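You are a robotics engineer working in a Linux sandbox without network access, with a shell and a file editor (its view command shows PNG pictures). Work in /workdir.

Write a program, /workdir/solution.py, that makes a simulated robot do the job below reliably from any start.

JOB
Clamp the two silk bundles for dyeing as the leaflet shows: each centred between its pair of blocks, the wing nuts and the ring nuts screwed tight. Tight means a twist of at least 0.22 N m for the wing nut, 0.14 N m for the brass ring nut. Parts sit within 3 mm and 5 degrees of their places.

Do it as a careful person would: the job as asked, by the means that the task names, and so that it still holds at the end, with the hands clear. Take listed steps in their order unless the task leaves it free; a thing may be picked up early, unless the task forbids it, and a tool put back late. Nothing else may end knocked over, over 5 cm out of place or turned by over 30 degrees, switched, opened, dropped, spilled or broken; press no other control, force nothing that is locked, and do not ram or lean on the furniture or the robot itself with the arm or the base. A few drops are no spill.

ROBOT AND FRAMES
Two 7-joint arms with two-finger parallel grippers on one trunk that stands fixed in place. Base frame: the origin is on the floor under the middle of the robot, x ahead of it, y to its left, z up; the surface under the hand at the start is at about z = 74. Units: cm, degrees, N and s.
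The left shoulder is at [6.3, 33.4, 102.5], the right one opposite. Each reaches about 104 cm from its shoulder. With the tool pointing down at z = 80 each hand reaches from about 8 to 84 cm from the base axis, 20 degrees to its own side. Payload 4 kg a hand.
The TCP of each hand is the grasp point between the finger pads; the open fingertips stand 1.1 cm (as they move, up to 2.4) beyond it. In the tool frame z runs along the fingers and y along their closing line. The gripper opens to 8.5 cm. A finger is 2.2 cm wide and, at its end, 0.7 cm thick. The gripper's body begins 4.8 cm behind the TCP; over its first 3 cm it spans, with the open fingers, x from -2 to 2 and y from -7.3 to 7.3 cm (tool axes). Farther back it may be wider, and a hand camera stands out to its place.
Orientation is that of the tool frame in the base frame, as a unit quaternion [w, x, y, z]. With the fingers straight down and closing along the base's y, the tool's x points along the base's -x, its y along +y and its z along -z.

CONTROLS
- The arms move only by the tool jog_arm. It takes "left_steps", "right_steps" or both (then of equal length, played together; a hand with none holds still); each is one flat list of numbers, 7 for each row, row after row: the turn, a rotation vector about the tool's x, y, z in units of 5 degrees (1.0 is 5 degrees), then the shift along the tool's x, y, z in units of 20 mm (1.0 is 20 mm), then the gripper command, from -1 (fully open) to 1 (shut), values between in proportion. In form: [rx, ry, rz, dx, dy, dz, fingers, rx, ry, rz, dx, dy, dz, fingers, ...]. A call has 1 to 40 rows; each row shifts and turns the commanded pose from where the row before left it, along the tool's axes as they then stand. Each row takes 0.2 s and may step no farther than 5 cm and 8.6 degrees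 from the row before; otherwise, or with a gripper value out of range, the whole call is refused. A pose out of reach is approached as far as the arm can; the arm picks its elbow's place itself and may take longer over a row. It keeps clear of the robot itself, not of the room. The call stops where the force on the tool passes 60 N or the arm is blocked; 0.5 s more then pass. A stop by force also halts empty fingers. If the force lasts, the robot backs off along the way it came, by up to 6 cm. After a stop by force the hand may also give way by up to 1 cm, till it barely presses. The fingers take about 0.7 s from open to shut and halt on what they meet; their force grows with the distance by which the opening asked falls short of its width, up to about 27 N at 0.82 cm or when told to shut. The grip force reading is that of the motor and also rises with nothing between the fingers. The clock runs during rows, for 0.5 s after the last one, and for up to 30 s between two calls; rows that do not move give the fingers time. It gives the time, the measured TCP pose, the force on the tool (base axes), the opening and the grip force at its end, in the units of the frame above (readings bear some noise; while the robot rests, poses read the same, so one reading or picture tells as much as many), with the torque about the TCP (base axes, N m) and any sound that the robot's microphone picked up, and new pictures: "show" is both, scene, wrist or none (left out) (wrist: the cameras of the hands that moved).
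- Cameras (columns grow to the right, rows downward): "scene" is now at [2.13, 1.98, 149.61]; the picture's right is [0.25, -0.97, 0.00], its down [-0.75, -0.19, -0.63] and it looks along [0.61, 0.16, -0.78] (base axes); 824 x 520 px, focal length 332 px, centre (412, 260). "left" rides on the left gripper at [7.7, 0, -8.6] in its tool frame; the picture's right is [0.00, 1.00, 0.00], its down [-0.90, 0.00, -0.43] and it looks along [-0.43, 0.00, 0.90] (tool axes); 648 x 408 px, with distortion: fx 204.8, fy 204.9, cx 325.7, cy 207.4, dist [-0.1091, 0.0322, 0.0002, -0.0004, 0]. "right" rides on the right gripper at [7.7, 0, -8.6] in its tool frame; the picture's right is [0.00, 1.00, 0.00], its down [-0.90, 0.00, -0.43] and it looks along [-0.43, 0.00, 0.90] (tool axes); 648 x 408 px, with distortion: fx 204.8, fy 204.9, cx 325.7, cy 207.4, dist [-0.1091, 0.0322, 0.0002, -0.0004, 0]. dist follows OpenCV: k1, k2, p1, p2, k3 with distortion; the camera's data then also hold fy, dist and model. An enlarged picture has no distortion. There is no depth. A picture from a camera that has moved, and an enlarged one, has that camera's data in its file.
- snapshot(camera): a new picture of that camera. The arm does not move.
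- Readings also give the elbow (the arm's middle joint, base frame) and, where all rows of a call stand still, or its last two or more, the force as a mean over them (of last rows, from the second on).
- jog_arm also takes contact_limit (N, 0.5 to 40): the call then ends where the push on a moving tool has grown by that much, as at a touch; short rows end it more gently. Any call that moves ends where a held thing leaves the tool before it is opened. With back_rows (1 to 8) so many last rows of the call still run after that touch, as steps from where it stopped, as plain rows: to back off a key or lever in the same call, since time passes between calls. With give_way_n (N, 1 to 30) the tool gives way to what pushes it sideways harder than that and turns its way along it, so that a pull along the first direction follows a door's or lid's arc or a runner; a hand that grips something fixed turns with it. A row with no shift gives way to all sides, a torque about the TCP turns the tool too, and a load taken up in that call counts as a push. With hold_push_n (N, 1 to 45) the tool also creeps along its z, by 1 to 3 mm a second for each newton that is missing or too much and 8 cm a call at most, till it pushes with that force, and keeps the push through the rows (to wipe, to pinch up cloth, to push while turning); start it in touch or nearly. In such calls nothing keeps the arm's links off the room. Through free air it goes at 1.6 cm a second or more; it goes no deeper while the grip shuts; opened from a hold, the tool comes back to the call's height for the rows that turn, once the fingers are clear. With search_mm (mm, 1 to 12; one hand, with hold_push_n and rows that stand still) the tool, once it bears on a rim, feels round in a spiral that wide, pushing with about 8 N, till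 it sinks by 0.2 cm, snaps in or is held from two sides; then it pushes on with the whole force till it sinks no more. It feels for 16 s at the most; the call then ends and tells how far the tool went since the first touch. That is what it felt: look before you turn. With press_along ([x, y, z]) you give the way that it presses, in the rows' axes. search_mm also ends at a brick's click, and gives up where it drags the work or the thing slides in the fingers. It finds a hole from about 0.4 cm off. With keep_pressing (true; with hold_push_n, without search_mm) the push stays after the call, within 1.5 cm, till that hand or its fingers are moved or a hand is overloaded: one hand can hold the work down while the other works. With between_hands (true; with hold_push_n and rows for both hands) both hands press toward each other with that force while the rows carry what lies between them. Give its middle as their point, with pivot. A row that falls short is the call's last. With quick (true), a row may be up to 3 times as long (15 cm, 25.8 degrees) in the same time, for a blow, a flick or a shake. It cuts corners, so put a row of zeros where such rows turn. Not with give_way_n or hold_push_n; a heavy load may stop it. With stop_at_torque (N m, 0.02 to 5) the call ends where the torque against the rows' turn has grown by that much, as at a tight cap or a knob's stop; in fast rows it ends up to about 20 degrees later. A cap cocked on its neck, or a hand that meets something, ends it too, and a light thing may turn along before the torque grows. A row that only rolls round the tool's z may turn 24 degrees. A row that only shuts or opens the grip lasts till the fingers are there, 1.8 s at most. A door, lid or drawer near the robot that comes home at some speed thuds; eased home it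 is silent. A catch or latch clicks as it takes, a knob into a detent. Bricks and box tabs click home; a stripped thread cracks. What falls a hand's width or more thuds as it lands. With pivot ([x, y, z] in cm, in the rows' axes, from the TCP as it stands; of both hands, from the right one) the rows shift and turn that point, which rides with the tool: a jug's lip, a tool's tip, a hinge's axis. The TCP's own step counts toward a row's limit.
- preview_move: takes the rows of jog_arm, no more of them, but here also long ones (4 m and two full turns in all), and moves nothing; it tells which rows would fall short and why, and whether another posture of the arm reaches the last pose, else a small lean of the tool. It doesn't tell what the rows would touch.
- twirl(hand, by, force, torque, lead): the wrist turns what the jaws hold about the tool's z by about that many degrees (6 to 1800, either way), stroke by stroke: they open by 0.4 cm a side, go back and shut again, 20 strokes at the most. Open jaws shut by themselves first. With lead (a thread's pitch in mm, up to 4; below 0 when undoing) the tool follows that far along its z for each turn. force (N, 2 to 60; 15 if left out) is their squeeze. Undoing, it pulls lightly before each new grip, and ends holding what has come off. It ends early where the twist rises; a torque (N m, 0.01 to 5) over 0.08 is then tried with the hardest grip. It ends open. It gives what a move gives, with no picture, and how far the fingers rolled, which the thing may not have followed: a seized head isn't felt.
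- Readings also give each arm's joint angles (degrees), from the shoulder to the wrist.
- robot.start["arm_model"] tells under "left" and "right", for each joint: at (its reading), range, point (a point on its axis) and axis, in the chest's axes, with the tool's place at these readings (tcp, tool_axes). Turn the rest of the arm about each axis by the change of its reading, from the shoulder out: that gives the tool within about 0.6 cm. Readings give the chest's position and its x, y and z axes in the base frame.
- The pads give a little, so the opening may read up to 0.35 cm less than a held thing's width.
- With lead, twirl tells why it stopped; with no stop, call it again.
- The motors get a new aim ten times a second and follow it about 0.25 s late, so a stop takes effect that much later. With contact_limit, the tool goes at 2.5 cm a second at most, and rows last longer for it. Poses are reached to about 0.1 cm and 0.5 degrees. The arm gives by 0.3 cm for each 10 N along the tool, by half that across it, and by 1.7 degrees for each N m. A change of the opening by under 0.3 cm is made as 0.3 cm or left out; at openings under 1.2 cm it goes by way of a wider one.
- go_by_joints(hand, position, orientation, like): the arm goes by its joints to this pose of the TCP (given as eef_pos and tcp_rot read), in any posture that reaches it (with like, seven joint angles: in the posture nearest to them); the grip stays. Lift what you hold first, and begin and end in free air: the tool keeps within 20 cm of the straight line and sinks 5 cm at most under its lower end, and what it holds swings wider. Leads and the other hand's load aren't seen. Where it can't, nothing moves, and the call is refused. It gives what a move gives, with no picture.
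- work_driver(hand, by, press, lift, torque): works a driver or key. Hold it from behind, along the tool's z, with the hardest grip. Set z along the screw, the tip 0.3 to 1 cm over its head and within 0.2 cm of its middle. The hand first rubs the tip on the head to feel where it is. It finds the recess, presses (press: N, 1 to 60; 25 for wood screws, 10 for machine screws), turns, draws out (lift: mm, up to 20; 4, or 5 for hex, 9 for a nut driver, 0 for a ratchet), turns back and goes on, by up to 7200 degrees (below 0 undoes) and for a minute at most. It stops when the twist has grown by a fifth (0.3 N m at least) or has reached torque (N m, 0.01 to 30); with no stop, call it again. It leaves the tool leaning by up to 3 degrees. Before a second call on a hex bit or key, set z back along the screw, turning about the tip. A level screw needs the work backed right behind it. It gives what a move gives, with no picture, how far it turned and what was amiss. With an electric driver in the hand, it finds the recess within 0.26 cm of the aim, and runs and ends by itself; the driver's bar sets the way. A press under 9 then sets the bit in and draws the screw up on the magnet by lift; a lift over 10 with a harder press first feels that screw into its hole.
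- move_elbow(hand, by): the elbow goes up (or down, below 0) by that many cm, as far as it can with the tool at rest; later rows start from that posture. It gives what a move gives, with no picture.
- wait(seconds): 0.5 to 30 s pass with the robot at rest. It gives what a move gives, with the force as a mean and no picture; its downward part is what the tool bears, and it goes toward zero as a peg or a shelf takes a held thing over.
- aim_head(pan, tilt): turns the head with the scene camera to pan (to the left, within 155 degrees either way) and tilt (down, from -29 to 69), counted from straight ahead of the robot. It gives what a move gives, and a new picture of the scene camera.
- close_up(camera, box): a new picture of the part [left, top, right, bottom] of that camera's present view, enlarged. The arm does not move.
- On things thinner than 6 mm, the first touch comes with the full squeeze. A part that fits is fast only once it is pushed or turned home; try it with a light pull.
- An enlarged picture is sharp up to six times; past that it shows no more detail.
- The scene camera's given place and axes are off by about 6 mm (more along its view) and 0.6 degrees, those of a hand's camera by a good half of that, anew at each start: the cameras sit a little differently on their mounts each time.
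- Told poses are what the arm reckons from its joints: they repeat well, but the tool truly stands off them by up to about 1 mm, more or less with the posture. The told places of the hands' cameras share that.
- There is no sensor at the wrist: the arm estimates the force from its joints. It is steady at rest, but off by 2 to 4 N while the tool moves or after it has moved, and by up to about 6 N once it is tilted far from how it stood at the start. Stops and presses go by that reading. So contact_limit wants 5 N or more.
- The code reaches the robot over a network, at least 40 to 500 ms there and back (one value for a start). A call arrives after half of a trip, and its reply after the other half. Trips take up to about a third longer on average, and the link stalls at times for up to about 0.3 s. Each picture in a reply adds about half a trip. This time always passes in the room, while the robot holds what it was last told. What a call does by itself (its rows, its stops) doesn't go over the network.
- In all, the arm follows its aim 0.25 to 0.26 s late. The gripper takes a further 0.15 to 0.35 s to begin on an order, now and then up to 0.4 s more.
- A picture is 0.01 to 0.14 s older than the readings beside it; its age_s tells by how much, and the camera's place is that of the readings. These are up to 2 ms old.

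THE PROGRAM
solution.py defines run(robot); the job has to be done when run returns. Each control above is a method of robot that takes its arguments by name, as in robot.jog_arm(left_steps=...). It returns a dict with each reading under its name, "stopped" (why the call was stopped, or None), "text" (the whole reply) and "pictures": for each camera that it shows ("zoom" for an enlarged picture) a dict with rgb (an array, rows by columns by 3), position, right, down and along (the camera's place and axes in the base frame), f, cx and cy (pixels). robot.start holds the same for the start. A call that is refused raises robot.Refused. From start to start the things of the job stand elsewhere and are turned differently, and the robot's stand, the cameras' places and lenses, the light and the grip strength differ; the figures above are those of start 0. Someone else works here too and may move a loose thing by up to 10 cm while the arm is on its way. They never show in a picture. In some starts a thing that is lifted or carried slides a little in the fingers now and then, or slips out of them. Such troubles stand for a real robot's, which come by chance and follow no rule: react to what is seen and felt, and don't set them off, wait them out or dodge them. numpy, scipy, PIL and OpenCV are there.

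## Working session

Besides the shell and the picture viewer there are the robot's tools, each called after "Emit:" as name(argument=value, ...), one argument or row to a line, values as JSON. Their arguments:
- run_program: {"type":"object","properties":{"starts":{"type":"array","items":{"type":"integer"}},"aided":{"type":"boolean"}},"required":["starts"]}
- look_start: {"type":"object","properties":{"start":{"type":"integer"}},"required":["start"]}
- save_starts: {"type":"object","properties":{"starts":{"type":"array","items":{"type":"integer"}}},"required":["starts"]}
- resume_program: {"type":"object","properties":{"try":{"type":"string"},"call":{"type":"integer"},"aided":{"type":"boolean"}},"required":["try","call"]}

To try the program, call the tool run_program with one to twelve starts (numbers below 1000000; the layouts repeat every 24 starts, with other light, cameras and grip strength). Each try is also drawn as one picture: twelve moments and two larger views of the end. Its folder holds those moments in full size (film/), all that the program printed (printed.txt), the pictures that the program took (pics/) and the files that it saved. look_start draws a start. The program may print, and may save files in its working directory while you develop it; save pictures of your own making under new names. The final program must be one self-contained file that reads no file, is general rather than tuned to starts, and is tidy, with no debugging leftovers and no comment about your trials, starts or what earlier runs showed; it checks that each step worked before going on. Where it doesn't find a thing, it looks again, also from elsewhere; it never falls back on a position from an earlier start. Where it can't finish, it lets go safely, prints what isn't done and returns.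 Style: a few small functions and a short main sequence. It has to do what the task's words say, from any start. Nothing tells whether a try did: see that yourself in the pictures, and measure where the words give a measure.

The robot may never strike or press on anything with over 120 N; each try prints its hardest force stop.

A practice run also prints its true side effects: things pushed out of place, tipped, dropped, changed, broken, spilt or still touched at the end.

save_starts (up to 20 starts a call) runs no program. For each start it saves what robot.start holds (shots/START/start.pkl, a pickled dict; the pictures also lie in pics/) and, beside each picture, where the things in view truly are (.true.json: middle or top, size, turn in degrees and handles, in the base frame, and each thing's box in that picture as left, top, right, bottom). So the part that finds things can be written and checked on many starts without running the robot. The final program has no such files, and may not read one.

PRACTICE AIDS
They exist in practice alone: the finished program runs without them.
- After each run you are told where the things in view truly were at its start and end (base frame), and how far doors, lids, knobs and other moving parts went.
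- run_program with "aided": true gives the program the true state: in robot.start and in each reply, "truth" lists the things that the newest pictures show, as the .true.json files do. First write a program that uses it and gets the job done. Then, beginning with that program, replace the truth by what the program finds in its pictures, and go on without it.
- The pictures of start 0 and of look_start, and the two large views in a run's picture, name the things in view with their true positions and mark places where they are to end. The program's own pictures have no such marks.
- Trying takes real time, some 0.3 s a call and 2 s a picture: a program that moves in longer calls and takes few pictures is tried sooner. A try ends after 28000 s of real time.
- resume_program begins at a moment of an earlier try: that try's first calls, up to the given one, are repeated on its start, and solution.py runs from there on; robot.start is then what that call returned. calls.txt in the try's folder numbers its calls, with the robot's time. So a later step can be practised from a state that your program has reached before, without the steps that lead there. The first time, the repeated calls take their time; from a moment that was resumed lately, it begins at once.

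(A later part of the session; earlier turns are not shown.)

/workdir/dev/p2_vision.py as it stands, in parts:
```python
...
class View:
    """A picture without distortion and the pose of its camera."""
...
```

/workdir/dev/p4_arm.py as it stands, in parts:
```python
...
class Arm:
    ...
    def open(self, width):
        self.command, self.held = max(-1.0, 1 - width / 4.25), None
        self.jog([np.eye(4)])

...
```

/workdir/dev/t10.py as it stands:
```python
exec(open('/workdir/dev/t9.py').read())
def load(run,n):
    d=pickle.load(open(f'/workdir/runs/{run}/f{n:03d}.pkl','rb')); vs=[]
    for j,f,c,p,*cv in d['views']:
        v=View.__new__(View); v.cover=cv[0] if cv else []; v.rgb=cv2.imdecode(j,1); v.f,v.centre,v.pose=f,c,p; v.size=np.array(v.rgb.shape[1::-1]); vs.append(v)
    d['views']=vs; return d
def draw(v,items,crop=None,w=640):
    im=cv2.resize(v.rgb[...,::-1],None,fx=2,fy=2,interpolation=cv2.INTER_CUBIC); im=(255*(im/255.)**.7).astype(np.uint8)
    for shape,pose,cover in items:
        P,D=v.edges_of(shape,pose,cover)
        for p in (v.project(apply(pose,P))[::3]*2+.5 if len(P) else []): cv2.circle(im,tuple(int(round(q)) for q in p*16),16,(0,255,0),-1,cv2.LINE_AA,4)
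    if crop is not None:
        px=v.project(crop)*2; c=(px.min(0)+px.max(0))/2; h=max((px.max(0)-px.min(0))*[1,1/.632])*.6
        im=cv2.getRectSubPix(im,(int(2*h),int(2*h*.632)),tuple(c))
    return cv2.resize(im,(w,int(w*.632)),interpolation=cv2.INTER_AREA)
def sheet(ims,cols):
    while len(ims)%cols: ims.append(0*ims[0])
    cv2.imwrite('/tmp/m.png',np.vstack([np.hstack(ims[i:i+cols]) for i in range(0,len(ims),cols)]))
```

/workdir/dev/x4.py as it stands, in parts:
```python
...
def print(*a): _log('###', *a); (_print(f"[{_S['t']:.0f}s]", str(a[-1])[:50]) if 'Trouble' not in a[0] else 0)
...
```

Emit:
run_program(
  starts=[340,341,342,343,344,345,346,347,348,349,351,353],
)

```text
start 340: the program ran to its end; ended at 2149 s after 1205 calls; force stops 0; side effects: none; picture: runs/044_start340/film.png
truly, at the start (base frame, cm): clamp base middle [64.5, 6.5, 82.7], turned -90.0 degrees; red round block middle [77.5, -11.0, 75.4], turned 90.0 degrees; red round block middle [69.7, -19.3, 75.4], turned -148.0 degrees; cream silk bundle middle [57.5, 24.0, 75.8], turned 93.0 degrees; clamp bar middle [77.5, 29.0, 75.5], turned 90.0 degrees; yellow square block middle [77.5, -21.0, 75.4], turned 90.0 degrees; yellow square block middle [68.0, -11.0, 75.4], turned 90.0 degrees; pink silk bundle middle [57.5, 35.2, 75.8], turned 88.0 degrees; clamp bar middle [68.0, 29.0, 75.5], turned 90.0 degrees; steel washer middle [77.5, 10.5, 75.8], turned 90.0 degrees; steel washer middle [77.5, 2.5, 75.8], turned 90.0 degrees; wing nut middle [62.1, -11.9, 75.8], turned 137.0 degrees; brass ring nut middle [61.9, -19.6, 77.0], turned -164.0 degrees; wing nut middle [55.5, -10.5, 75.8], turned 90.0 degrees; brass ring nut middle [55.5, -20.5, 77.0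], turned 90.0 degrees; blue work board middle [67.0, 6.5, 74.8], turned -90.0 degrees
truly, at the end (base frame, cm): clamp base middle [65.1, 6.4, 82.7], turned -91.0 degrees; red round block middle [65.0, 6.4, 80.0], turned -75.0 degrees; cream silk bundle middle [65.1, 6.4, 78.6], turned 90.0 degrees; clamp bar middle [65.2, 6.3, 86.0], turned 89.0 degrees; yellow square block middle [65.1, 6.3, 82.2], turned 179.0 degrees; yellow square block middle [65.2, 6.5, 85.0], turned 178.0 degrees; pink silk bundle middle [65.2, 6.5, 83.6], turned -91.0 degrees; clamp bar middle [65.1, 6.5, 81.1], turned 89.0 degrees; steel washer middle [65.1, -1.1, 86.8], turned 28.0 degrees; steel washer middle [65.3, 13.9, 86.8], turned 94.0 degrees; wing nut middle [65.0, -1.1, 87.9], turned 143.0 degrees; brass ring nut middle [65.0, -1.1, 91.7], turned 127.0 degrees; wing nut middle [65.2, 13.9, 87.9], turned 154.0 degrees; brass ring nut middle [65.2, 13.9, 91.7], turned -91.0 degrees; blue tie-dyed t-shirt middle [67.2, -50.4, 77.2], its own corners (two of the hem, then the upper outer ends) [[75.1, -49.9, 74.1], [67.9, -50.8, 74.1], [62.3, -40.6, 74.1], [72.7, -58.1, 74.1]], the middle of its top edge [58.8, -48.2, 74.5], 20% lying open
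The clamp is built and tight.

start 341: the program ran to its end; ended at 1980 s after 1107 calls; force stops 0; side effects: none; picture: runs/044_start341/film.png
truly, at the start (base frame, cm): clamp base middle [64.5, -3.5, 82.7], turned -90.0 degrees; red round block middle [77.5, -21.0, 75.4], turned 90.0 degrees; red round block middle [69.5, -31.8, 75.4], turned 102.0 degrees; cream silk bundle middle [57.5, 14.0, 75.8], turned 93.0 degrees; clamp bar middle [84.4, 25.5, 75.4], turned -167.0 degrees; yellow square block middle [77.2, -29.4, 75.4], turned -134.0 degrees; yellow square block middle [68.0, -21.0, 75.4], turned 90.0 degrees; pink silk bundle middle [57.5, 25.2, 75.8], turned 88.0 degrees; clamp bar middle [68.0, 19.0, 75.5], turned 90.0 degrees; steel washer middle [77.5, 0.5, 75.8], turned 90.0 degrees; steel washer middle [77.5, -7.5, 75.8], turned 90.0 degrees; wing nut middle [61.0, -20.5, 75.8], turned 90.0 degrees; brass ring nut middle [61.0, -30.5, 77.0], turned 90.0 degrees; wing nut middle [55.5, -20.5, 75.8], turned 90.0 degrees; brass ring nut middle [55.5, -30.5, 77.0], turned 90.0 degrees; blue work board middle [67.0, -3.5, 74.8], turned -90.0 degrees
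truly, at the end (base frame, cm): clamp base middle [65.4, -3.9, 82.7], turned -91.0 degrees; red round block middle [65.4, -4.0, 80.0], turned 74.0 degrees; red round block middle [65.4, -4.1, 77.2], turned 129.0 degrees; cream silk bundle middle [65.4, -3.9, 78.6], turned 90.0 degrees; clamp bar middle [65.3, -3.9, 86.0], turned 89.0 degrees; yellow square block middle [65.4, -4.0, 85.0], turned -91.0 degrees; yellow square block middle [65.2, -4.0, 82.2], turned 90.0 degrees; pink silk bundle middle [65.3, -3.8, 83.6], turned 89.0 degrees; clamp bar middle [65.3, -3.9, 81.1], turned 89.0 degrees; steel washer middle [65.3, -11.5, 86.8], turned 90.0 degrees; steel washer middle [65.5, 3.6, 86.8], turned 88.0 degrees; wing nut middle [65.3, -11.4, 87.9], turned -99.0 degrees; brass ring nut middle [65.3, -11.4, 91.7], turned 89.0 degrees; wing nut middle [65.5, 3.6, 87.9], turned 62.0 degrees; brass ring nut middle [65.5, 3.6, 91.7], turned 90.0 degrees; blue tie-dyed t-shirt middle [67.2, -60.4, 77.2], its own corners (two of the hem, then the upper outer ends) [[75.1, -59.9, 74.1], [67.9, -60.8, 74.1], [62.3, -50.6, 74.1], [72.7, -68.1, 74.1]], the middle of its top edge [58.8, -58.2, 74.5], 20% lying open
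The clamp is built and tight.

start 342: the program ran to its end; ended at 2214 s after 1159 calls; force stops 0; side effects: none; picture: runs/044_start342/film.png
truly, at the start (base frame, cm): clamp base middle [64.5, 1.5, 82.7], turned -90.0 degrees; red round block middle [77.5, -16.0, 75.4], turned 90.0 degrees; red round block middle [68.0, -26.0, 75.4], turned 90.0 degrees; cream silk bundle middle [57.5, 19.0, 75.8], turned 93.0 degrees; clamp bar middle [77.5, 24.0, 75.5], turned 90.0 degrees; yellow square block middle [77.5, -26.0, 75.4], turned 90.0 degrees; yellow square block middle [70.0, -17.6, 75.4], turned -146.0 degrees; pink silk bundle middle [58.7, 31.8, 75.8], turned 67.0 degrees; clamp bar middle [68.0, 24.0, 75.5], turned 90.0 degrees; steel washer middle [77.5, 5.5, 75.8], turned 90.0 degrees; steel washer middle [77.5, -2.5, 75.8], turned 90.0 degrees; wing nut middle [61.0, -15.5, 75.8], turned 90.0 degrees; brass ring nut middle [61.0, -25.5, 77.0], turned 90.0 degrees; wing nut middle [55.5, -15.5, 75.8], turned 90.0 degrees; brass ring nut middle [55.0, -24.3, 77.0], turned -19.0 degrees; blue work board middle [67.0, 1.5, 74.8], turned -90.0 degrees
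truly, at the end (base frame, cm): clamp base middle [65.9, 0.8, 82.7], turned -90.0 degrees; red round block middle [66.0, 0.8, 80.0], turned 121.0 degrees; red round block middle [65.9, 0.7, 77.2], turned 90.0 degrees; cream silk bundle middle [66.0, 0.7, 78.6], turned 90.0 degrees; clamp bar middle [65.8, 0.8, 86.0], turned 91.0 degrees; yellow square block middle [65.9, 0.8, 82.2], turned -179.0 degrees; yellow square block middle [65.9, 0.8, 85.0], turned -90.0 degrees; pink silk bundle middle [65.8, 0.8, 83.6], turned -89.0 degrees; clamp bar middle [65.9, 0.9, 81.1], turned 90.0 degrees; steel washer middle [65.9, -6.7, 86.9], turned 90.0 degrees; steel washer middle [65.8, 8.3, 86.7], turned 89.0 degrees; wing nut middle [65.8, 8.3, 87.8], turned 66.0 degrees; brass ring nut middle [65.8, 8.3, 91.7], turned -89.0 degrees; wing nut middle [65.9, -6.7, 87.9], turned -112.0 degrees; brass ring nut middle [65.9, -6.7, 91.7], turned 90.0 degrees; blue tie-dyed t-shirt middle [67.2, -55.4, 77.2], its own corners (two of the hem, then the upper outer ends) [[75.1, -54.9, 74.1], [67.9, -55.8, 74.1], [62.3, -45.6, 74.1], [72.7, -63.1, 74.1]], the middle of its top edge [58.8, -53.2, 74.5], 20% lying open
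The clamp is built and tight.

start 343: the program ran to its end; ended at 2280 s after 1201 calls; force stops 0; side effects: none; picture: runs/044_start343/film.png
truly, at the start (base frame, cm): clamp base middle [65.9, 12.9, 82.7], turned 89.0 degrees; red round block middle [77.5, -1.0, 75.4], turned 90.0 degrees; red round block middle [68.4, -9.8, 75.4], turned 64.0 degrees; cream silk bundle middle [57.5, 34.0, 75.8], turned 93.0 degrees; clamp bar middle [77.5, 39.0, 75.5], turned 90.0 degrees; yellow square block middle [77.5, -11.0, 75.4], turned 90.0 degrees; yellow square block middle [68.0, -1.0, 75.4], turned 90.0 degrees; pink silk bundle middle [58.3, 45.9, 75.8], turned -4.0 degrees; clamp bar middle [67.4, 42.7, 75.5], turned -97.0 degrees; steel washer middle [77.5, 20.5, 75.8], turned 90.0 degrees; steel washer middle [77.5, 12.5, 75.8], turned 90.0 degrees; wing nut middle [61.0, -0.5, 75.8], turned 90.0 degrees; brass ring nut middle [61.0, -10.5, 77.0], turned 90.0 degrees; wing nut middle [56.4, 1.0, 75.8], turned -141.0 degrees; brass ring nut middle [55.5, -10.5, 77.0], turned 90.0 degrees; blue work board middle [67.0, 16.5, 74.8], turned -90.0 degrees
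truly, at the end (base frame, cm): clamp base middle [66.0, 12.8, 82.7], turned 87.0 degrees; red round block middle [65.9, 12.8, 80.0], turned 176.0 degrees; red round block middle [66.0, 12.8, 77.2], turned 48.0 degrees; cream silk bundle middle [65.9, 12.7, 78.6], turned 87.0 degrees; clamp bar middle [65.9, 12.8, 86.0], turned -93.0 degrees; yellow square block middle [65.9, 12.8, 85.0], turned 86.0 degrees; yellow square block middle [65.9, 12.8, 82.2], turned 87.0 degrees; pink silk bundle middle [65.9, 12.8, 83.6], turned -93.0 degrees; clamp bar middle [65.9, 12.8, 81.1], turned 87.0 degrees; steel washer middle [65.5, 5.3, 86.8], turned 87.0 degrees; steel washer middle [66.3, 20.3, 86.8], turned 86.0 degrees; wing nut middle [66.3, 20.3, 87.9], turned -140.0 degrees; brass ring nut middle [66.3, 20.3, 91.7], turned 87.0 degrees; wing nut middle [65.6, 5.3, 87.9], turned -94.0 degrees; brass ring nut middle [65.6, 5.3, 91.7], turned 87.0 degrees; blue tie-dyed t-shirt middle [67.2, -40.4, 77.2], its own corners (two of the hem, then the upper outer ends) [[75.1, -39.9, 74.1], [67.9, -40.9, 74.1], [62.2, -30.6, 74.1], [72.7, -48.1, 74.1]], the middle of its top edge [58.8, -38.2, 74.5], 20% lying open
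Trouble: the clamp bar has slipped out of the fingers
The clamp is built and tight.

start 344: the program ran to its end; ended at 2025 s after 1124 calls; force stops 0; side effects: none; picture: runs/044_start344/film.png
truly, at the start (base frame, cm): clamp base middle [64.5, 16.5, 82.7], turned -90.0 degrees; red round block middle [77.5, -1.0, 75.4], turned 90.0 degrees; red round block middle [69.2, -11.1, 75.4], turned 90.0 degrees; cream silk bundle middle [57.5, 34.0, 75.8], turned 93.0 degrees; clamp bar middle [76.6, 44.2, 75.5], turned 99.0 degrees; yellow square block middle [77.5, -11.0, 75.4], turned 90.0 degrees; yellow square block middle [68.0, -1.0, 75.4], turned 90.0 degrees; pink silk bundle middle [58.9, 46.0, 75.8], turned -1.0 degrees; clamp bar middle [68.0, 39.0, 75.5], turned 90.0 degrees; steel washer middle [77.5, 20.5, 75.8], turned 90.0 degrees; steel washer middle [77.5, 12.5, 75.8], turned 90.0 degrees; wing nut middle [61.0, -0.5, 75.8], turned 90.0 degrees; brass ring nut middle [61.0, -10.5, 77.0], turned 90.0 degrees; wing nut middle [55.5, -0.5, 75.8], turned 90.0 degrees; brass ring nut middle [55.5, -10.5, 77.0], turned 90.0 degrees; blue work board middle [67.0, 16.5, 74.8], turned -90.0 degrees
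truly, at the end (base frame, cm): clamp base middle [64.4, 17.2, 82.7], turned -93.0 degrees; red round block middle [64.4, 17.2, 80.0], turned 56.0 degrees; red round block middle [64.4, 17.2, 77.2], turned 70.0 degrees; cream silk bundle middle [64.4, 17.1, 78.6], turned 87.0 degrees; clamp bar middle [64.4, 17.2, 86.0], turned 87.0 degrees; yellow square block middle [64.4, 17.2, 85.0], turned 87.0 degrees; yellow square block middle [64.4, 17.1, 82.2], turned 87.0 degrees; pink silk bundle middle [64.3, 17.3, 83.6], turned -93.0 degrees; clamp bar middle [64.5, 17.1, 81.1], turned -93.0 degrees; steel washer middle [63.9, 9.7, 86.8], turned 70.0 degrees; steel washer middle [64.7, 24.6, 86.8], turned -3.0 degrees; wing nut middle [64.8, 24.7, 87.9], turned 67.0 degrees; brass ring nut middle [64.8, 24.7, 91.7], turned 87.0 degrees; wing nut middle [64.0, 9.7, 87.9], turned 67.0 degrees; brass ring nut middle [64.0, 9.7, 91.7], turned 86.0 degrees; blue tie-dyed t-shirt middle [67.2, -40.4, 77.2], its own corners (two of the hem, then the upper outer ends) [[75.1, -39.9, 74.1], [67.9, -40.9, 74.1], [62.2, -30.6, 74.1], [72.7, -48.1, 74.1]], the middle of its top edge [58.8, -38.2, 74.5], 20% lying open
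The clamp is built and tight.

start 345: the program ran to its end; ended at 2314 s after 1149 calls; force stops 0; side effects: none; picture: runs/044_start345/film.png
truly, at the start (base frame, cm): clamp base middle [59.5, 16.5, 82.7], turned -90.0 degrees; red round block middle [72.5, -1.0, 75.4], turned 90.0 degrees; red round block middle [64.1, -11.9, 75.4], turned 41.0 degrees; cream silk bundle middle [53.6, 32.2, 75.8], turned -20.0 degrees; clamp bar middle [73.9, 33.4, 75.5], turned -99.0 degrees; yellow square block middle [74.4, -10.9, 75.4], turned -85.0 degrees; yellow square block middle [63.0, -1.0, 75.4], turned 90.0 degrees; pink silk bundle middle [52.5, 45.2, 75.8], turned 88.0 degrees; clamp bar middle [63.0, 39.0, 75.5], turned 90.0 degrees; steel washer middle [72.5, 20.5, 75.8], turned 90.0 degrees; steel washer middle [72.5, 12.5, 75.8], turned 90.0 degrees; wing nut middle [56.0, -0.5, 75.8], turned 90.0 degrees; brass ring nut middle [56.0, -10.5, 77.0], turned 90.0 degrees; wing nut middle [50.5, -0.5, 75.8], turned 90.0 degrees; brass ring nut middle [50.5, -10.5, 77.0], turned 90.0 degrees; blue work board middle [62.0, 16.5, 74.8], turned -90.0 degrees
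truly, at the end (base frame, cm): clamp base middle [59.4, 16.7, 82.7], turned -91.0 degrees; red round block middle [59.4, 16.8, 77.2], turned 74.0 degrees; red round block middle [59.4, 16.7, 80.0], turned 40.0 degrees; cream silk bundle middle [59.4, 16.7, 78.6], turned -91.0 degrees; clamp bar middle [59.4, 16.7, 86.0], turned 89.0 degrees; yellow square block middle [59.4, 16.7, 85.0], turned -1.0 degrees; yellow square block middle [59.3, 16.7, 82.2], turned 89.0 degrees; pink silk bundle middle [59.4, 16.8, 83.6], turned -92.0 degrees; clamp bar middle [59.4, 16.7, 81.1], turned -91.0 degrees; steel washer middle [59.3, 9.2, 86.8], turned 90.0 degrees; steel washer middle [59.5, 24.2, 86.8], turned 87.0 degrees; wing nut middle [59.5, 24.2, 87.9], turned 46.0 degrees; brass ring nut middle [59.5, 24.2, 91.7], turned 89.0 degrees; wing nut middle [59.3, 9.2, 87.9], turned 61.0 degrees; brass ring nut middle [59.3, 9.2, 91.7], turned 90.0 degrees; blue tie-dyed t-shirt middle [62.2, -40.4, 77.2], its own corners (two of the hem, then the upper outer ends) [[70.1, -39.9, 74.1], [62.9, -40.8, 74.1], [57.3, -30.6, 74.1], [67.7, -48.1, 74.1]], the middle of its top edge [53.8, -38.2, 74.5], 20% lying open
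Trouble: the clamp bar is not where it was
The clamp is built and tight.

start 346: the program ran to its end; ended at 2507 s after 1266 calls; force stops 0; side effects: none; picture: runs/044_start346/film.png
truly, at the start (base frame, cm): clamp base middle [64.5, 6.5, 82.7], turned -90.0 degrees; red round block middle [77.5, -11.0, 75.4], turned 90.0 degrees; red round block middle [68.0, -21.0, 75.4], turned 90.0 degrees; cream silk bundle middle [57.5, 24.0, 75.8], turned 93.0 degrees; clamp bar middle [77.5, 29.0, 75.5], turned 90.0 degrees; yellow square block middle [77.5, -21.0, 75.4], turned 90.0 degrees; yellow square block middle [68.0, -11.0, 75.4], turned 90.0 degrees; pink silk bundle middle [57.5, 35.2, 75.8], turned 88.0 degrees; clamp bar middle [68.0, 29.0, 75.5], turned 90.0 degrees; steel washer middle [77.5, 10.5, 75.8], turned 90.0 degrees; steel washer middle [77.5, 2.5, 75.8], turned 90.0 degrees; wing nut middle [61.0, -10.5, 75.8], turned 90.0 degrees; brass ring nut middle [61.0, -20.5, 77.0], turned 90.0 degrees; wing nut middle [55.3, -8.5, 75.8], turned -179.0 degrees; brass ring nut middle [55.5, -20.5, 77.0], turned 90.0 degrees; blue work board middle [67.0, 6.5, 74.8], turned -90.0 degrees
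truly, at the end (base frame, cm): clamp base middle [65.5, 5.4, 82.7], turned -90.0 degrees; red round block middle [65.4, 5.4, 77.2], turned 120.0 degrees; red round block middle [65.5, 5.4, 80.0], turned 125.0 degrees; cream silk bundle middle [65.5, 5.4, 78.6], turned 89.0 degrees; clamp bar middle [65.5, 5.5, 86.0], turned 89.0 degrees; yellow square block middle [65.4, 5.4, 82.2], turned 180.0 degrees; yellow square block middle [65.5, 5.4, 85.0], turned 90.0 degrees; pink silk bundle middle [65.4, 5.6, 83.6], turned -90.0 degrees; clamp bar middle [65.4, 5.5, 81.1], turned 90.0 degrees; steel washer middle [65.5, 13.0, 86.8], turned 109.0 degrees; steel washer middle [65.4, -2.1, 86.8], turned 90.0 degrees; wing nut middle [65.5, 12.9, 87.9], turned 36.0 degrees; brass ring nut middle [65.5, 12.9, 91.7], turned -90.0 degrees; wing nut middle [65.5, -2.1, 87.9], turned -104.0 degrees; brass ring nut middle [65.5, -2.1, 91.7], turned 89.0 degrees; blue tie-dyed t-shirt middle [67.2, -50.4, 77.2], its own corners (two of the hem, then the upper outer ends) [[75.1, -49.9, 74.1], [67.9, -50.9, 74.1], [62.2, -40.6, 74.1], [72.7, -58.1, 74.1]], the middle of its top edge [58.8, -48.2, 74.5], 20% lying open
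Trouble: the cream bundle is not where it was
Trouble: the clamp bar has slipped out of the fingers
The clamp is built and tight.

start 347: the program ran to its end; ended at 2577 s after 1164 calls; force stops 0; side effects: none; picture: runs/044_start347/film.png
truly, at the start (base frame, cm): clamp base middle [64.5, 6.5, 82.7], turned -90.0 degrees; red round block middle [77.5, -11.0, 75.4], turned 90.0 degrees; red round block middle [68.0, -20.1, 75.4], turned 81.0 degrees; cream silk bundle middle [57.5, 24.0, 75.8], turned 93.0 degrees; clamp bar middle [77.5, 29.0, 75.5], turned 90.0 degrees; yellow square block middle [77.5, -21.0, 75.4], turned 90.0 degrees; yellow square block middle [68.0, -11.0, 75.4], turned 90.0 degrees; pink silk bundle middle [56.6, 33.3, 75.8], turned 169.0 degrees; clamp bar middle [68.0, 29.0, 75.5], turned 90.0 degrees; steel washer middle [77.5, 10.5, 75.8], turned 90.0 degrees; steel washer middle [77.5, 2.5, 75.8], turned 90.0 degrees; wing nut middle [61.0, -10.5, 75.8], turned 90.0 degrees; brass ring nut middle [61.0, -20.5, 77.0], turned 90.0 degrees; wing nut middle [54.7, -11.6, 75.8], turned -97.0 degrees; brass ring nut middle [55.5, -20.5, 77.0], turned 90.0 degrees; blue work board middle [67.0, 6.5, 74.8], turned -90.0 degrees
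truly, at the end (base frame, cm): clamp base middle [65.0, 6.9, 82.7], turned -96.0 degrees; red round block middle [65.0, 7.0, 77.2], turned 115.0 degrees; red round block middle [65.1, 6.7, 80.0], turned 104.0 degrees; cream silk bundle middle [64.9, 7.0, 78.6], turned 83.0 degrees; clamp bar middle [65.0, 6.9, 86.0], turned 84.0 degrees; yellow square block middle [64.9, 6.9, 82.2], turned 174.0 degrees; yellow square block middle [65.0, 6.9, 84.9], turned 84.0 degrees; pink silk bundle middle [65.0, 7.0, 83.6], turned 84.0 degrees; clamp bar middle [64.9, 6.9, 81.1], turned 84.0 degrees; steel washer middle [64.2, -0.6, 86.8], turned 67.0 degrees; steel washer middle [65.8, 14.4, 86.7], turned 84.0 degrees; wing nut middle [65.8, 14.4, 87.8], turned -103.0 degrees; brass ring nut middle [65.8, 14.4, 91.7], turned -96.0 degrees; wing nut middle [64.2, -0.5, 87.9], turned -19.0 degrees; brass ring nut middle [64.2, -0.5, 91.7], turned 84.0 degrees; blue tie-dyed t-shirt middle [67.2, -50.4, 77.2], its own corners (two of the hem, then the upper outer ends) [[75.1, -49.9, 74.1], [67.9, -50.9, 74.1], [62.2, -40.6, 74.1], [72.7, -58.1, 74.1]], the middle of its top edge [58.8, -48.2, 74.5], 20% lying open
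Trouble: the cream bundle is not where it was
The clamp is built and tight.

start 348: the program ran to its end; ended at 2273 s after 1104 calls; force stops 0; side effects: none; picture: runs/044_start348/film.png
truly, at the start (base frame, cm): clamp base middle [64.5, 1.5, 82.7], turned -90.0 degrees; red round block middle [77.5, -16.0, 75.4], turned 90.0 degrees; red round block middle [68.0, -26.0, 75.4], turned 90.0 degrees; cream silk bundle middle [58.9, 17.9, 75.8], turned 98.0 degrees; clamp bar middle [77.5, 24.0, 75.5], turned 90.0 degrees; yellow square block middle [78.4, -24.5, 75.4], turned -123.0 degrees; yellow square block middle [68.0, -16.0, 75.4], turned 90.0 degrees; pink silk bundle middle [57.5, 30.2, 75.8], turned 88.0 degrees; clamp bar middle [68.0, 24.0, 75.5], turned 90.0 degrees; steel washer middle [77.5, 5.5, 75.8], turned 90.0 degrees; steel washer middle [77.5, -2.5, 75.8], turned 90.0 degrees; wing nut middle [62.4, -13.8, 75.8], turned 99.0 degrees; brass ring nut middle [61.1, -23.7, 77.0], turned -65.0 degrees; wing nut middle [55.5, -15.5, 75.8], turned 90.0 degrees; brass ring nut middle [56.3, -23.7, 77.0], turned 36.0 degrees; blue work board middle [67.0, 1.5, 74.8], turned -90.0 degrees
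truly, at the end (base frame, cm): clamp base middle [65.1, 1.4, 82.7], turned -92.0 degrees; red round block middle [65.1, 1.0, 80.0], turned 88.0 degrees; red round block middle [65.1, 1.1, 77.2], turned 118.0 degrees; cream silk bundle middle [65.1, 1.2, 78.6], turned 88.0 degrees; clamp bar middle [65.1, 1.4, 86.0], turned 88.0 degrees; yellow square block middle [65.0, 1.3, 85.0], turned -2.0 degrees; yellow square block middle [65.0, 1.3, 82.2], turned 178.0 degrees; pink silk bundle middle [65.0, 1.4, 83.6], turned 87.0 degrees; clamp bar middle [65.1, 1.3, 81.1], turned 89.0 degrees; steel washer middle [64.9, -6.1, 86.8], turned 43.0 degrees; steel washer middle [65.3, 8.9, 86.8], turned 178.0 degrees; wing nut middle [65.3, 8.9, 87.9], turned -159.0 degrees; brass ring nut middle [65.3, 8.9, 91.7], turned -91.0 degrees; wing nut middle [64.9, -6.1, 87.9], turned 91.0 degrees; brass ring nut middle [64.9, -6.1, 91.7], turned 88.0 degrees; blue tie-dyed t-shirt middle [67.2, -55.4, 77.2], its own corners (two of the hem, then the upper outer ends) [[75.1, -54.9, 74.1], [67.9, -55.9, 74.1], [62.2, -45.6, 74.1], [72.7, -63.1, 74.1]], the middle of its top edge [58.8, -53.2, 74.5], 20% lying open
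The clamp is built and tight.

start 349: the program ran to its end; ended at 2097 s after 1091 calls; force stops 0; side effects: none; picture: runs/044_start349/film.png
truly, at the start (base frame, cm): clamp base middle [59.5, 11.5, 82.7], turned -90.0 degrees; red round block middle [72.5, -6.0, 75.4], turned 90.0 degrees; red round block middle [63.0, -16.0, 75.4], turned 90.0 degrees; cream silk bundle middle [52.5, 29.0, 75.8], turned 93.0 degrees; clamp bar middle [72.5, 34.0, 75.5], turned 90.0 degrees; yellow square block middle [74.3, -14.2, 75.4], turned -40.0 degrees; yellow square block middle [64.3, -5.7, 75.4], turned 143.0 degrees; pink silk bundle middle [52.5, 40.2, 75.8], turned 88.0 degrees; clamp bar middle [63.0, 34.0, 75.5], turned 90.0 degrees; steel washer middle [72.5, 15.5, 75.8], turned 90.0 degrees; steel washer middle [72.5, 7.5, 75.8], turned 90.0 degrees; wing nut middle [55.6, -3.5, 75.8], turned -58.0 degrees; brass ring nut middle [56.0, -15.5, 77.0], turned 90.0 degrees; wing nut middle [50.5, -5.5, 75.8], turned 90.0 degrees; brass ring nut middle [50.5, -15.5, 77.0], turned 90.0 degrees; blue work board middle [62.0, 11.5, 74.8], turned -90.0 degrees
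truly, at the end (base frame, cm): clamp base middle [59.8, 11.4, 82.7], turned -91.0 degrees; red round block middle [59.7, 11.4, 80.0], turned 88.0 degrees; red round block middle [59.7, 11.3, 77.2], turned 119.0 degrees; cream silk bundle middle [59.8, 11.3, 78.6], turned -91.0 degrees; clamp bar middle [59.7, 11.3, 86.0], turned -91.0 degrees; yellow square block middle [59.7, 11.4, 85.0], turned -1.0 degrees; yellow square block middle [59.8, 11.3, 82.2], turned 89.0 degrees; pink silk bundle middle [59.7, 11.4, 83.6], turned -92.0 degrees; clamp bar middle [59.7, 11.4, 81.1], turned -91.0 degrees; steel washer middle [59.5, 3.9, 86.8], turned 44.0 degrees; steel washer middle [59.9, 18.9, 86.8], turned 88.0 degrees; wing nut middle [59.9, 18.9, 87.9], turned -153.0 degrees; brass ring nut middle [59.9, 18.9, 91.7], turned 90.0 degrees; wing nut middle [59.6, 3.9, 87.9], turned 92.0 degrees; brass ring nut middle [59.6, 3.9, 91.7], turned 89.0 degrees; blue tie-dyed t-shirt middle [62.2, -45.4, 77.2], its own corners (two of the hem, then the upper outer ends) [[70.1, -44.9, 74.1], [62.9, -45.8, 74.1], [57.3, -35.6, 74.1], [67.7, -53.1, 74.1]], the middle of its top edge [53.8, -43.2, 74.5], 20% lying open
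The clamp is built and tight.

start 351: the program ran to its end; ended at 2324 s after 1187 calls; force stops 0; side effects: none; picture: runs/044_start351/film.png
truly, at the start (base frame, cm): clamp base middle [59.5, 1.5, 82.7], turned -90.0 degrees; red round block middle [72.5, -16.0, 75.4], turned 90.0 degrees; red round block middle [63.0, -26.0, 75.4], turned 90.0 degrees; cream silk bundle middle [52.8, 20.9, 75.8], turned -162.0 degrees; clamp bar middle [78.5, 29.6, 75.5], turned 177.0 degrees; yellow square block middle [72.5, -26.0, 75.4], turned 90.0 degrees; yellow square block middle [63.5, -17.2, 75.4], turned -170.0 degrees; pink silk bundle middle [52.5, 30.2, 75.8], turned 88.0 degrees; clamp bar middle [63.0, 24.0, 75.5], turned 90.0 degrees; steel washer middle [72.5, 5.5, 75.8], turned 90.0 degrees; steel washer middle [72.5, -2.5, 75.8], turned 90.0 degrees; wing nut middle [56.0, -15.5, 75.8], turned 90.0 degrees; brass ring nut middle [56.0, -25.5, 77.0], turned 90.0 degrees; wing nut middle [50.5, -15.5, 75.8], turned 90.0 degrees; brass ring nut middle [50.5, -25.5, 77.0], turned 90.0 degrees; blue work board middle [62.0, 1.5, 74.8], turned -90.0 degrees
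truly, at the end (base frame, cm): clamp base middle [59.1, 1.4, 82.7], turned -89.0 degrees; red round block middle [59.2, 1.2, 80.0], turned 76.0 degrees; red round block middle [59.1, 1.4, 77.2], turned 120.0 degrees; cream silk bundle middle [59.1, 1.4, 78.6], turned 91.0 degrees; clamp bar middle [59.1, 1.5, 86.0], turned 91.0 degrees; yellow square block middle [59.0, 1.5, 85.0], turned -179.0 degrees; yellow square block middle [59.1, 1.6, 82.2], turned -89.0 degrees; pink silk bundle middle [59.0, 1.5, 83.6], turned 91.0 degrees; clamp bar middle [59.1, 1.4, 81.1], turned 90.0 degrees; steel washer middle [59.1, -6.1, 86.8], turned 91.0 degrees; steel washer middle [59.0, 9.0, 86.8], turned 105.0 degrees; wing nut middle [59.0, 8.9, 87.9], turned 43.0 degrees; brass ring nut middle [59.0, 8.9, 91.7], turned 90.0 degrees; wing nut middle [59.2, -6.1, 87.9], turned 75.0 degrees; brass ring nut middle [59.2, -6.1, 91.7], turned 91.0 degrees; blue tie-dyed t-shirt middle [62.2, -55.4, 77.2], its own corners (two of the hem, then the upper outer ends) [[70.1, -54.9, 74.1], [62.9, -55.9, 74.1], [57.2, -45.6, 74.1], [67.7, -63.1, 74.1]], the middle of its top edge [53.8, -53.2, 74.5], 20% lying open
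Trouble: the clamp bar has slipped out of the fingers
The clamp is built and tight.

start 353: the program ran to its end; ended at 2068 s after 1116 calls; force stops 0; side effects: none; picture: runs/044_start353/film.png
truly, at the start (base frame, cm): clamp base middle [64.0, -0.5, 82.7], turned 129.0 degrees; red round block middle [77.5, -16.0, 75.4], turned 90.0 degrees; red round block middle [68.0, -26.0, 75.4], turned 90.0 degrees; cream silk bundle middle [57.5, 19.0, 75.8], turned 93.0 degrees; clamp bar middle [77.5, 24.0, 75.5], turned 90.0 degrees; yellow square block middle [76.5, -27.7, 75.4], turned 66.0 degrees; yellow square block middle [69.5, -17.8, 75.4], turned 163.0 degrees; pink silk bundle middle [57.5, 30.2, 75.8], turned 88.0 degrees; clamp bar middle [68.0, 24.0, 75.5], turned 90.0 degrees; steel washer middle [77.5, 5.5, 75.8], turned 90.0 degrees; steel washer middle [77.5, -2.5, 75.8], turned 90.0 degrees; wing nut middle [61.0, -15.5, 75.8], turned 90.0 degrees; brass ring nut middle [61.0, -25.5, 77.0], turned 90.0 degrees; wing nut middle [55.5, -15.5, 75.8], turned 90.0 degrees; brass ring nut middle [55.5, -25.5, 77.0], turned 90.0 degrees; blue work board middle [67.0, 1.5, 74.8], turned -90.0 degrees
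truly, at the end (base frame, cm): clamp base middle [64.0, -0.3, 82.7], turned 127.0 degrees; red round block middle [64.1, -0.2, 80.0], turned 67.0 degrees; red round block middle [64.0, -0.3, 77.2], turned 158.0 degrees; cream silk bundle middle [64.0, -0.4, 78.6], turned 127.0 degrees; clamp bar middle [64.0, -0.4, 86.0], turned 127.0 degrees; yellow square block middle [64.0, -0.3, 85.0], turned 38.0 degrees; yellow square block middle [64.0, -0.2, 82.2], turned 127.0 degrees; pink silk bundle middle [64.0, -0.2, 83.6], turned 127.0 degrees; clamp bar middle [64.1, -0.3, 81.1], turned 127.0 degrees; steel washer middle [59.5, 5.7, 86.8], turned 81.0 degrees; steel washer middle [68.5, -6.3, 86.8], turned 119.0 degrees; wing nut middle [68.5, -6.3, 87.9], turned -60.0 degrees; brass ring nut middle [68.5, -6.3, 91.7], turned -53.0 degrees; wing nut middle [59.5, 5.7, 87.9], turned 84.0 degrees; brass ring nut middle [59.5, 5.7, 91.7], turned -53.0 degrees; blue tie-dyed t-shirt middle [67.2, -55.4, 77.2], its own corners (two of the hem, then the upper outer ends) [[75.1, -54.9, 74.1], [67.9, -55.8, 74.1], [62.3, -45.6, 74.1], [72.7, -63.1, 74.1]], the middle of its top edge [58.8, -53.2, 74.5], 20% lying open
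Trouble: the red block is not where it was
The clamp is built and tight.
```

```bash
cd /workdir && cp solution.py dev/solution_044.py && ls runs/044_start348 runs/044_start348/pics | head -14; ls runs/044_start348/pics | wc -l; head -c 900 runs/044_start340/calls.txt; echo; grep -n "keep_pressing" runs/044_start340/calls.txt | cut -c1-200; grep -n "keep_pressing" runs/044_start348/calls.txt | cut -c1-60; cat dev/t9.py | head -20; cat dev/peek.py
```

```text
runs/044_start348:
calls.txt
film
film.png
pics
printed.txt
solution.py

runs/044_start348/pics:
000_left.json
000_left.png
000_right.json
000_right.png
000_scene.json
382
1 6.3 s go_by_joints
2 14.1 s go_by_joints
3 15.4 s jog_arm
4 15.5 s close_up
5 17.4 s jog_arm
6 17.5 s close_up
7 19.0 s aim_head
8 19.3 s close_up
9 25.6 s jog_arm
10 26.4 s jog_arm
11 26.4 s close_up
12 27.1 s close_up
13 31.6 s jog_arm
14 32.4 s go_by_joints
15 33.5 s aim_head
16 33.6 s close_up
17 44.4 s close_up
18 57.2 s jog_arm
19 61.6 s jog_arm
20 62.4 s jog_arm
21 62.4 s close_up
22 64.4 s jog_arm
23 65.2 s jog_arm
24 65.2 s close_up
25 67.2 s jog_arm
26 68.0 s jog_arm
27 68.0 s close_up
28 70.2 s jog_arm
29 73.5 s jog_arm
30 75.0 s go_by_joints
31 77.3 s jog_arm
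32 78.1 s jog_arm
33 78.2 s close_up
34 80.0 s jog_arm
35 80.8 s jog_arm
36 80.9 s close_up
37 82.7 s jog_arm
38 83.5 s jog_arm
39 83.6 s close_up
40 115.0 s jog_arm
41 118.0 s jog_arm
42 121.0 s jog_arm
43 121.0 s close_up
44 122.9 s jog_arm
45 124.1 s jog_arm
46 124.8 s jog_arm
47 125.6 s jog_arm
48 127.2 s jog_arm
4
import glob
exec(''.join(open(f).read() for f in sorted(glob.glob('/workdir/dev/p[1-9]_*.py'))))
import pickle,time,json,sys,types
np.set_printoptions(precision=2, suppress=True, linewidth=200)
_KINDS = {k.name: k for k in globals().values() if isinstance(k,Kind)}
def state(run,n):
    d=eval(open(f'/workdir/runs/{run}/state_{n}.txt').read()); b=Bench(types.SimpleNamespace(start=pickle.load(open('/workdir/shots/0/start.pkl','rb'))))
    up = lambda L: [Part(_KINDS[k], np.array(p), *r) for k, p, *r in L]
    b.head_correction=np.array(d['head']); b.mat, b.base = np.array(d['mat']), Part(BASE, np.array(d['base'])); b.loose, b.rails, b.fitted = up(d['loose']), up(d['rails']), up(d['fitted']); return b
def run(robot):
    for cam in "scene", "left", "right":
        r = robot.snapshot(camera=cam)
        print(cam, [(t["name"][:9], t["centre"]) for t in r.get("truth") or [] if t["name"][:3] in ("red", "cre") or "base" in t["name"]])
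```

```bash
cd /workdir && ls runs/044_start348/pics | sed -n '7,12p'; cat runs/044_start348/pics/$(ls runs/044_start348/pics | grep json | sed -n 20p); echo; cat > dev/t20.py <<'E'
exec(open('/workdir/dev/t10.py').read())
def pics(run):
    out=[]
    calls=[l.split() for l in open(f'/workdir/runs/{run}/calls.txt') if 'close_up' in l]
    for f,c in zip(sorted(glob.glob(f'/workdir/runs/{run}/pics/*zoom*.json')),calls):
        j=json.load(open(f)); j['file']=f[:-4]+'png'; j['call'],j['t']=int(c[0]),float(c[1]); out.append(j)
    return out
def view(j):
    return View(dict(j,rgb=cv2.imread(j['file'])[...,::-1].copy()))
E
cat > /tmp/t.py <<'E'
exec(open('/workdir/dev/t20.py').read())
for run in '044_start348','044_start340':
    P=pics(run); print(len(P),len(glob.glob(f'/workdir/runs/{run}/pics/*zoom*.json')))
    for i,j in enumerate(P):
        if j['t']>900 and j['position'][2]<97: print(i,j['file'][-12:],j['call'],j['t'],np.array(j['position']),np.array(j['along']))
E
python3 /tmp/t.py
```

```text
006_zoom.json
006_zoom.png
008_zoom.json
008_zoom.png
009_scene.json
009_scene.png
{"position": [64.58, 1.59, 102.66], "right": [0.4932, -0.8699, -0.0043], "down": [-0.7869, -0.4483, 0.4241], "along": [-0.3708, -0.2057, -0.9057], "f": 377.7, "cx": 352.3, "cy": 421.9, "age_s": 0.038}
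186 186
98 408_zoom.png 500 943.9 [55.53 -7.77 90.58] [-0.01 -0.43 -0.9 ]
115 494_zoom.png 570 1135.4 [ 63.91 -23.88  88.1 ] [-0.1   0.68 -0.72]
116 510_zoom.png 603 1196.5 [46.92 -0.24 88.11] [ 0.49 -0.48 -0.73]
117 520_zoom.png 606 1206.9 [ 59.55 -12.96  90.63] [-0.3   0.31 -0.9 ]
138 618_zoom.png 764 1514.8 [56.29 -5.74 93.71] [ 0.37  0.13 -0.92]
142 662_zoom.png 782 1561.5 [56.47  8.64 93.47] [ 0.37 -0.1  -0.93]
150 748_zoom.png 825 1677.5 [56.62 -5.79 93.57] [ 0.36  0.12 -0.92]
153 775_zoom.png 851 1719.5 [ 62.67 -19.51  92.2 ] [-0.36 -0.24 -0.9 ]
174 881_zoom.png 996 2044.2 [56.47  8.41 93.54] [ 0.37 -0.1  -0.92]
181 957_zoom.png 1029 2137.5 [ 64.85 -30.5   92.28] [-0.21  0.37 -0.9 ]
182 971_zoom.png 1053 2181.7 [ 59.6  -13.03  92.21] [-0.31  0.3  -0.9 ]
183 981_zoom.png 1054 2182.1 [ 59.66 -13.15  92.16] [-0.31  0.3  -0.9 ]
191 191
110 438_zoom.png 561 959.9 [ 67.81 -16.96  90.64] [-0.32  0.29 -0.9 ]
127 529_zoom.png 724 1230.2 [ 55.56 -18.22  90.64] [ 0.    0.42 -0.91]
146 628_zoom.png 844 1470.2 [56.82 -1.2  93.71] [ 0.35  0.14 -0.93]
150 674_zoom.png 862 1514.6 [56.36 13.1  93.3 ] [ 0.37 -0.07 -0.93]
158 771_zoom.png 921 1615.6 [56.51 -1.16 93.42] [ 0.36  0.14 -0.92]
162 806_zoom.png 990 1726.1 [56.57 13.06 93.52] [ 0.37 -0.08 -0.93]
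165 829_zoom.png 1013 1767.5 [ 69.5  -17.81  92.03] [-0.42 -0.1  -0.9 ]
186 943_zoom.png 1126 2024.8 [56.75 13.76 93.42] [ 0.35 -0.14 -0.93]
```

```bash
cd /workdir && cat > dev/t20.py <<'E'
exec(open('/workdir/dev/t10.py').read())
def pics(run):
    out=[]; T={int(l.split()[0]):float(l.split()[1]) for l in open(f'/workdir/runs/{run}/calls.txt')}
    for f in glob.glob(f'/workdir/runs/{run}/pics/*zoom*.json'):
        j=json.load(open(f)); j['file']=f[:-4]+'png'; j['call']=int(f.split('/')[-1].split('_')[0]); j['t']=T[j['call']]; out.append(j)
    return sorted(out,key=lambda j:j['call'])
def view(j):
    return View(dict(j,rgb=cv2.imread(j['file'])[...,::-1].copy()))
E
cat > /tmp/t.py <<'E'
exec(open('/workdir/dev/t20.py').read())
P={j['call']:j for j in pics('044_start348')}
print([(c,round(j['t'])) for c,j in P.items() if c<135])
ims=[]
for c in 520,618,748,881:
    pass
side=[c for c,j in P.items() if j['t']>800 and abs(j['along'][2])<0.85]; print([(c,P[c]['t']) for c in side])
for c in side:
    im=cv2.resize(cv2.imread(P[c]['file']),(500,316)); cv2.putText(im,str(c),(5,20),0,.7,(0,0,255),2); ims.append(im)
sheet(ims,3)
P={j['call']:j for j in pics('044_start340')}
print([(c,round(j['t']),'S'*(abs(j['along'][2])<0.85)) for c,j in P.items() if 1550<j['t']<1800])
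E
python3 /tmp/t.py; awk '$2>1640 && $2<1760{printf "%s:%s%s ",$1,$2,($4=="jog_arm"?"":$4)}' runs/044_start340/calls.txt
```

```text
939:1640.1 940:1641.3 941:1642.4 942:1643.6 943:1644.8 944:1646.0 945:1648.2 946:1653.3 947:1653.4close_up 948:1653.5close_up 949:1659.7 950:1661.5 951:1662.7 952:1663.9 953:1665.1 954:1666.2 955:1667.4 956:1668.6 957:1669.8 958:1671.0 959:1672.2 960:1673.3 961:1674.5 962:1675.7 963:1676.8 964:1678.1 965:1679.3 966:1680.6 967:1681.8 968:1683.0 969:1684.1 970:1685.7 971:1688.9 972:1692.3 973:1694.5go_by_joints 974:1695.8 975:1699.7 976:1704.1 977:1707.5 978:1707.5close_up 979:1709.0 980:1709.8 981:1710.6 982:1711.4 983:1712.2 984:1714.8 985:1715.5 986:1716.9 987:1718.5 988:1722.5 989:1726.0 990:1726.1close_up 991:1730.0 992:1732.0 993:1733.1 994:1734.3 995:1738.3 996:1740.0go_by_joints 997:1741.3 998:1745.9 999:1749.0 1000:1749.1close_up 1001:1751.1 1002:1751.9 1003:1752.7 1004:1753.5 1005:1754.2 1006:1756.8 1007:1757.7 1008:1759.0 Traceback (most recent call last):
  File "/tmp/t.py", line 2, in <module>
    P={j['call']:j for j in pics('044_start348')}
                            ~~~~^^^^^^^^^^^^^^^^
  File "<string>", line 5, in pics
KeyError: 1121
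```

View /tmp/m.png

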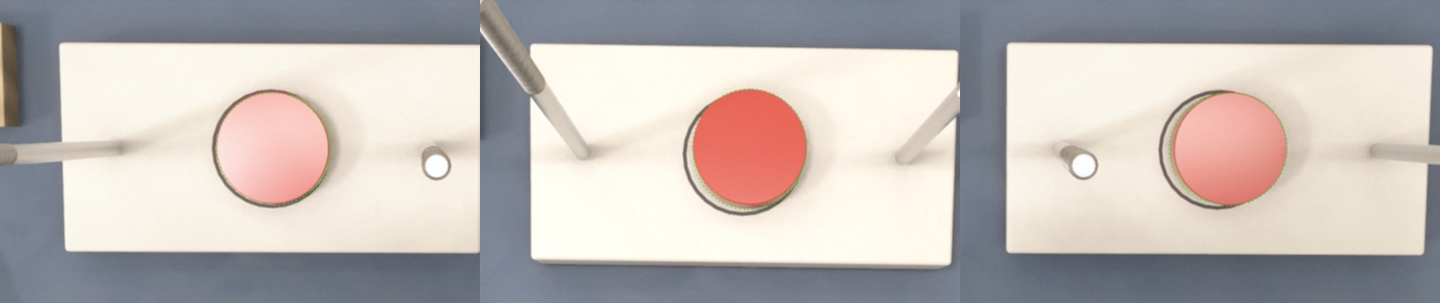

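```bash
cd /workdir && cat > dev/t20.py <<'E'
exec(open('/workdir/dev/t10.py').read())
def pics(run):
    out=[]; calls=[l.split() for l in open(f'/workdir/runs/{run}/calls.txt') if 'close_up' in l]
    for f,c in zip(sorted(glob.glob(f'/workdir/runs/{run}/pics/*zoom*.json'),key=lambda f:int(f.split('/')[-1].split('_')[0])),calls):
        j=json.load(open(f)); j['file']=f[:-4]+'png'; j['call'],j['t']=int(c[0]),float(c[1]); out.append(j)
    return out
def view(j):
    return View(dict(j,rgb=cv2.imread(j['file'])[...,::-1].copy()))
E
python3 /tmp/t.py
```

```text
[(4, 16), (6, 18), (8, 21), (11, 30), (12, 30), (16, 39), (17, 50), (21, 76), (34, 95), (35, 97), (38, 106), (39, 107), (55, 128), (56, 129), (67, 147), (68, 148), (72, 157), (85, 176), (86, 178), (89, 186), (90, 188), (101, 202), (102, 203), (106, 212), (120, 231), (121, 233), (124, 240), (125, 242), (134, 255)]
[(445, 830.4), (460, 857.9)]
[(885, 1564, ''), (891, 1576, ''), (892, 1576, ''), (920, 1616, ''), (921, 1616, ''), (947, 1653, ''), (948, 1654, ''), (978, 1708, ''), (990, 1726, ''), (1000, 1749, ''), (1012, 1766, ''), (1013, 1768, '')]
```

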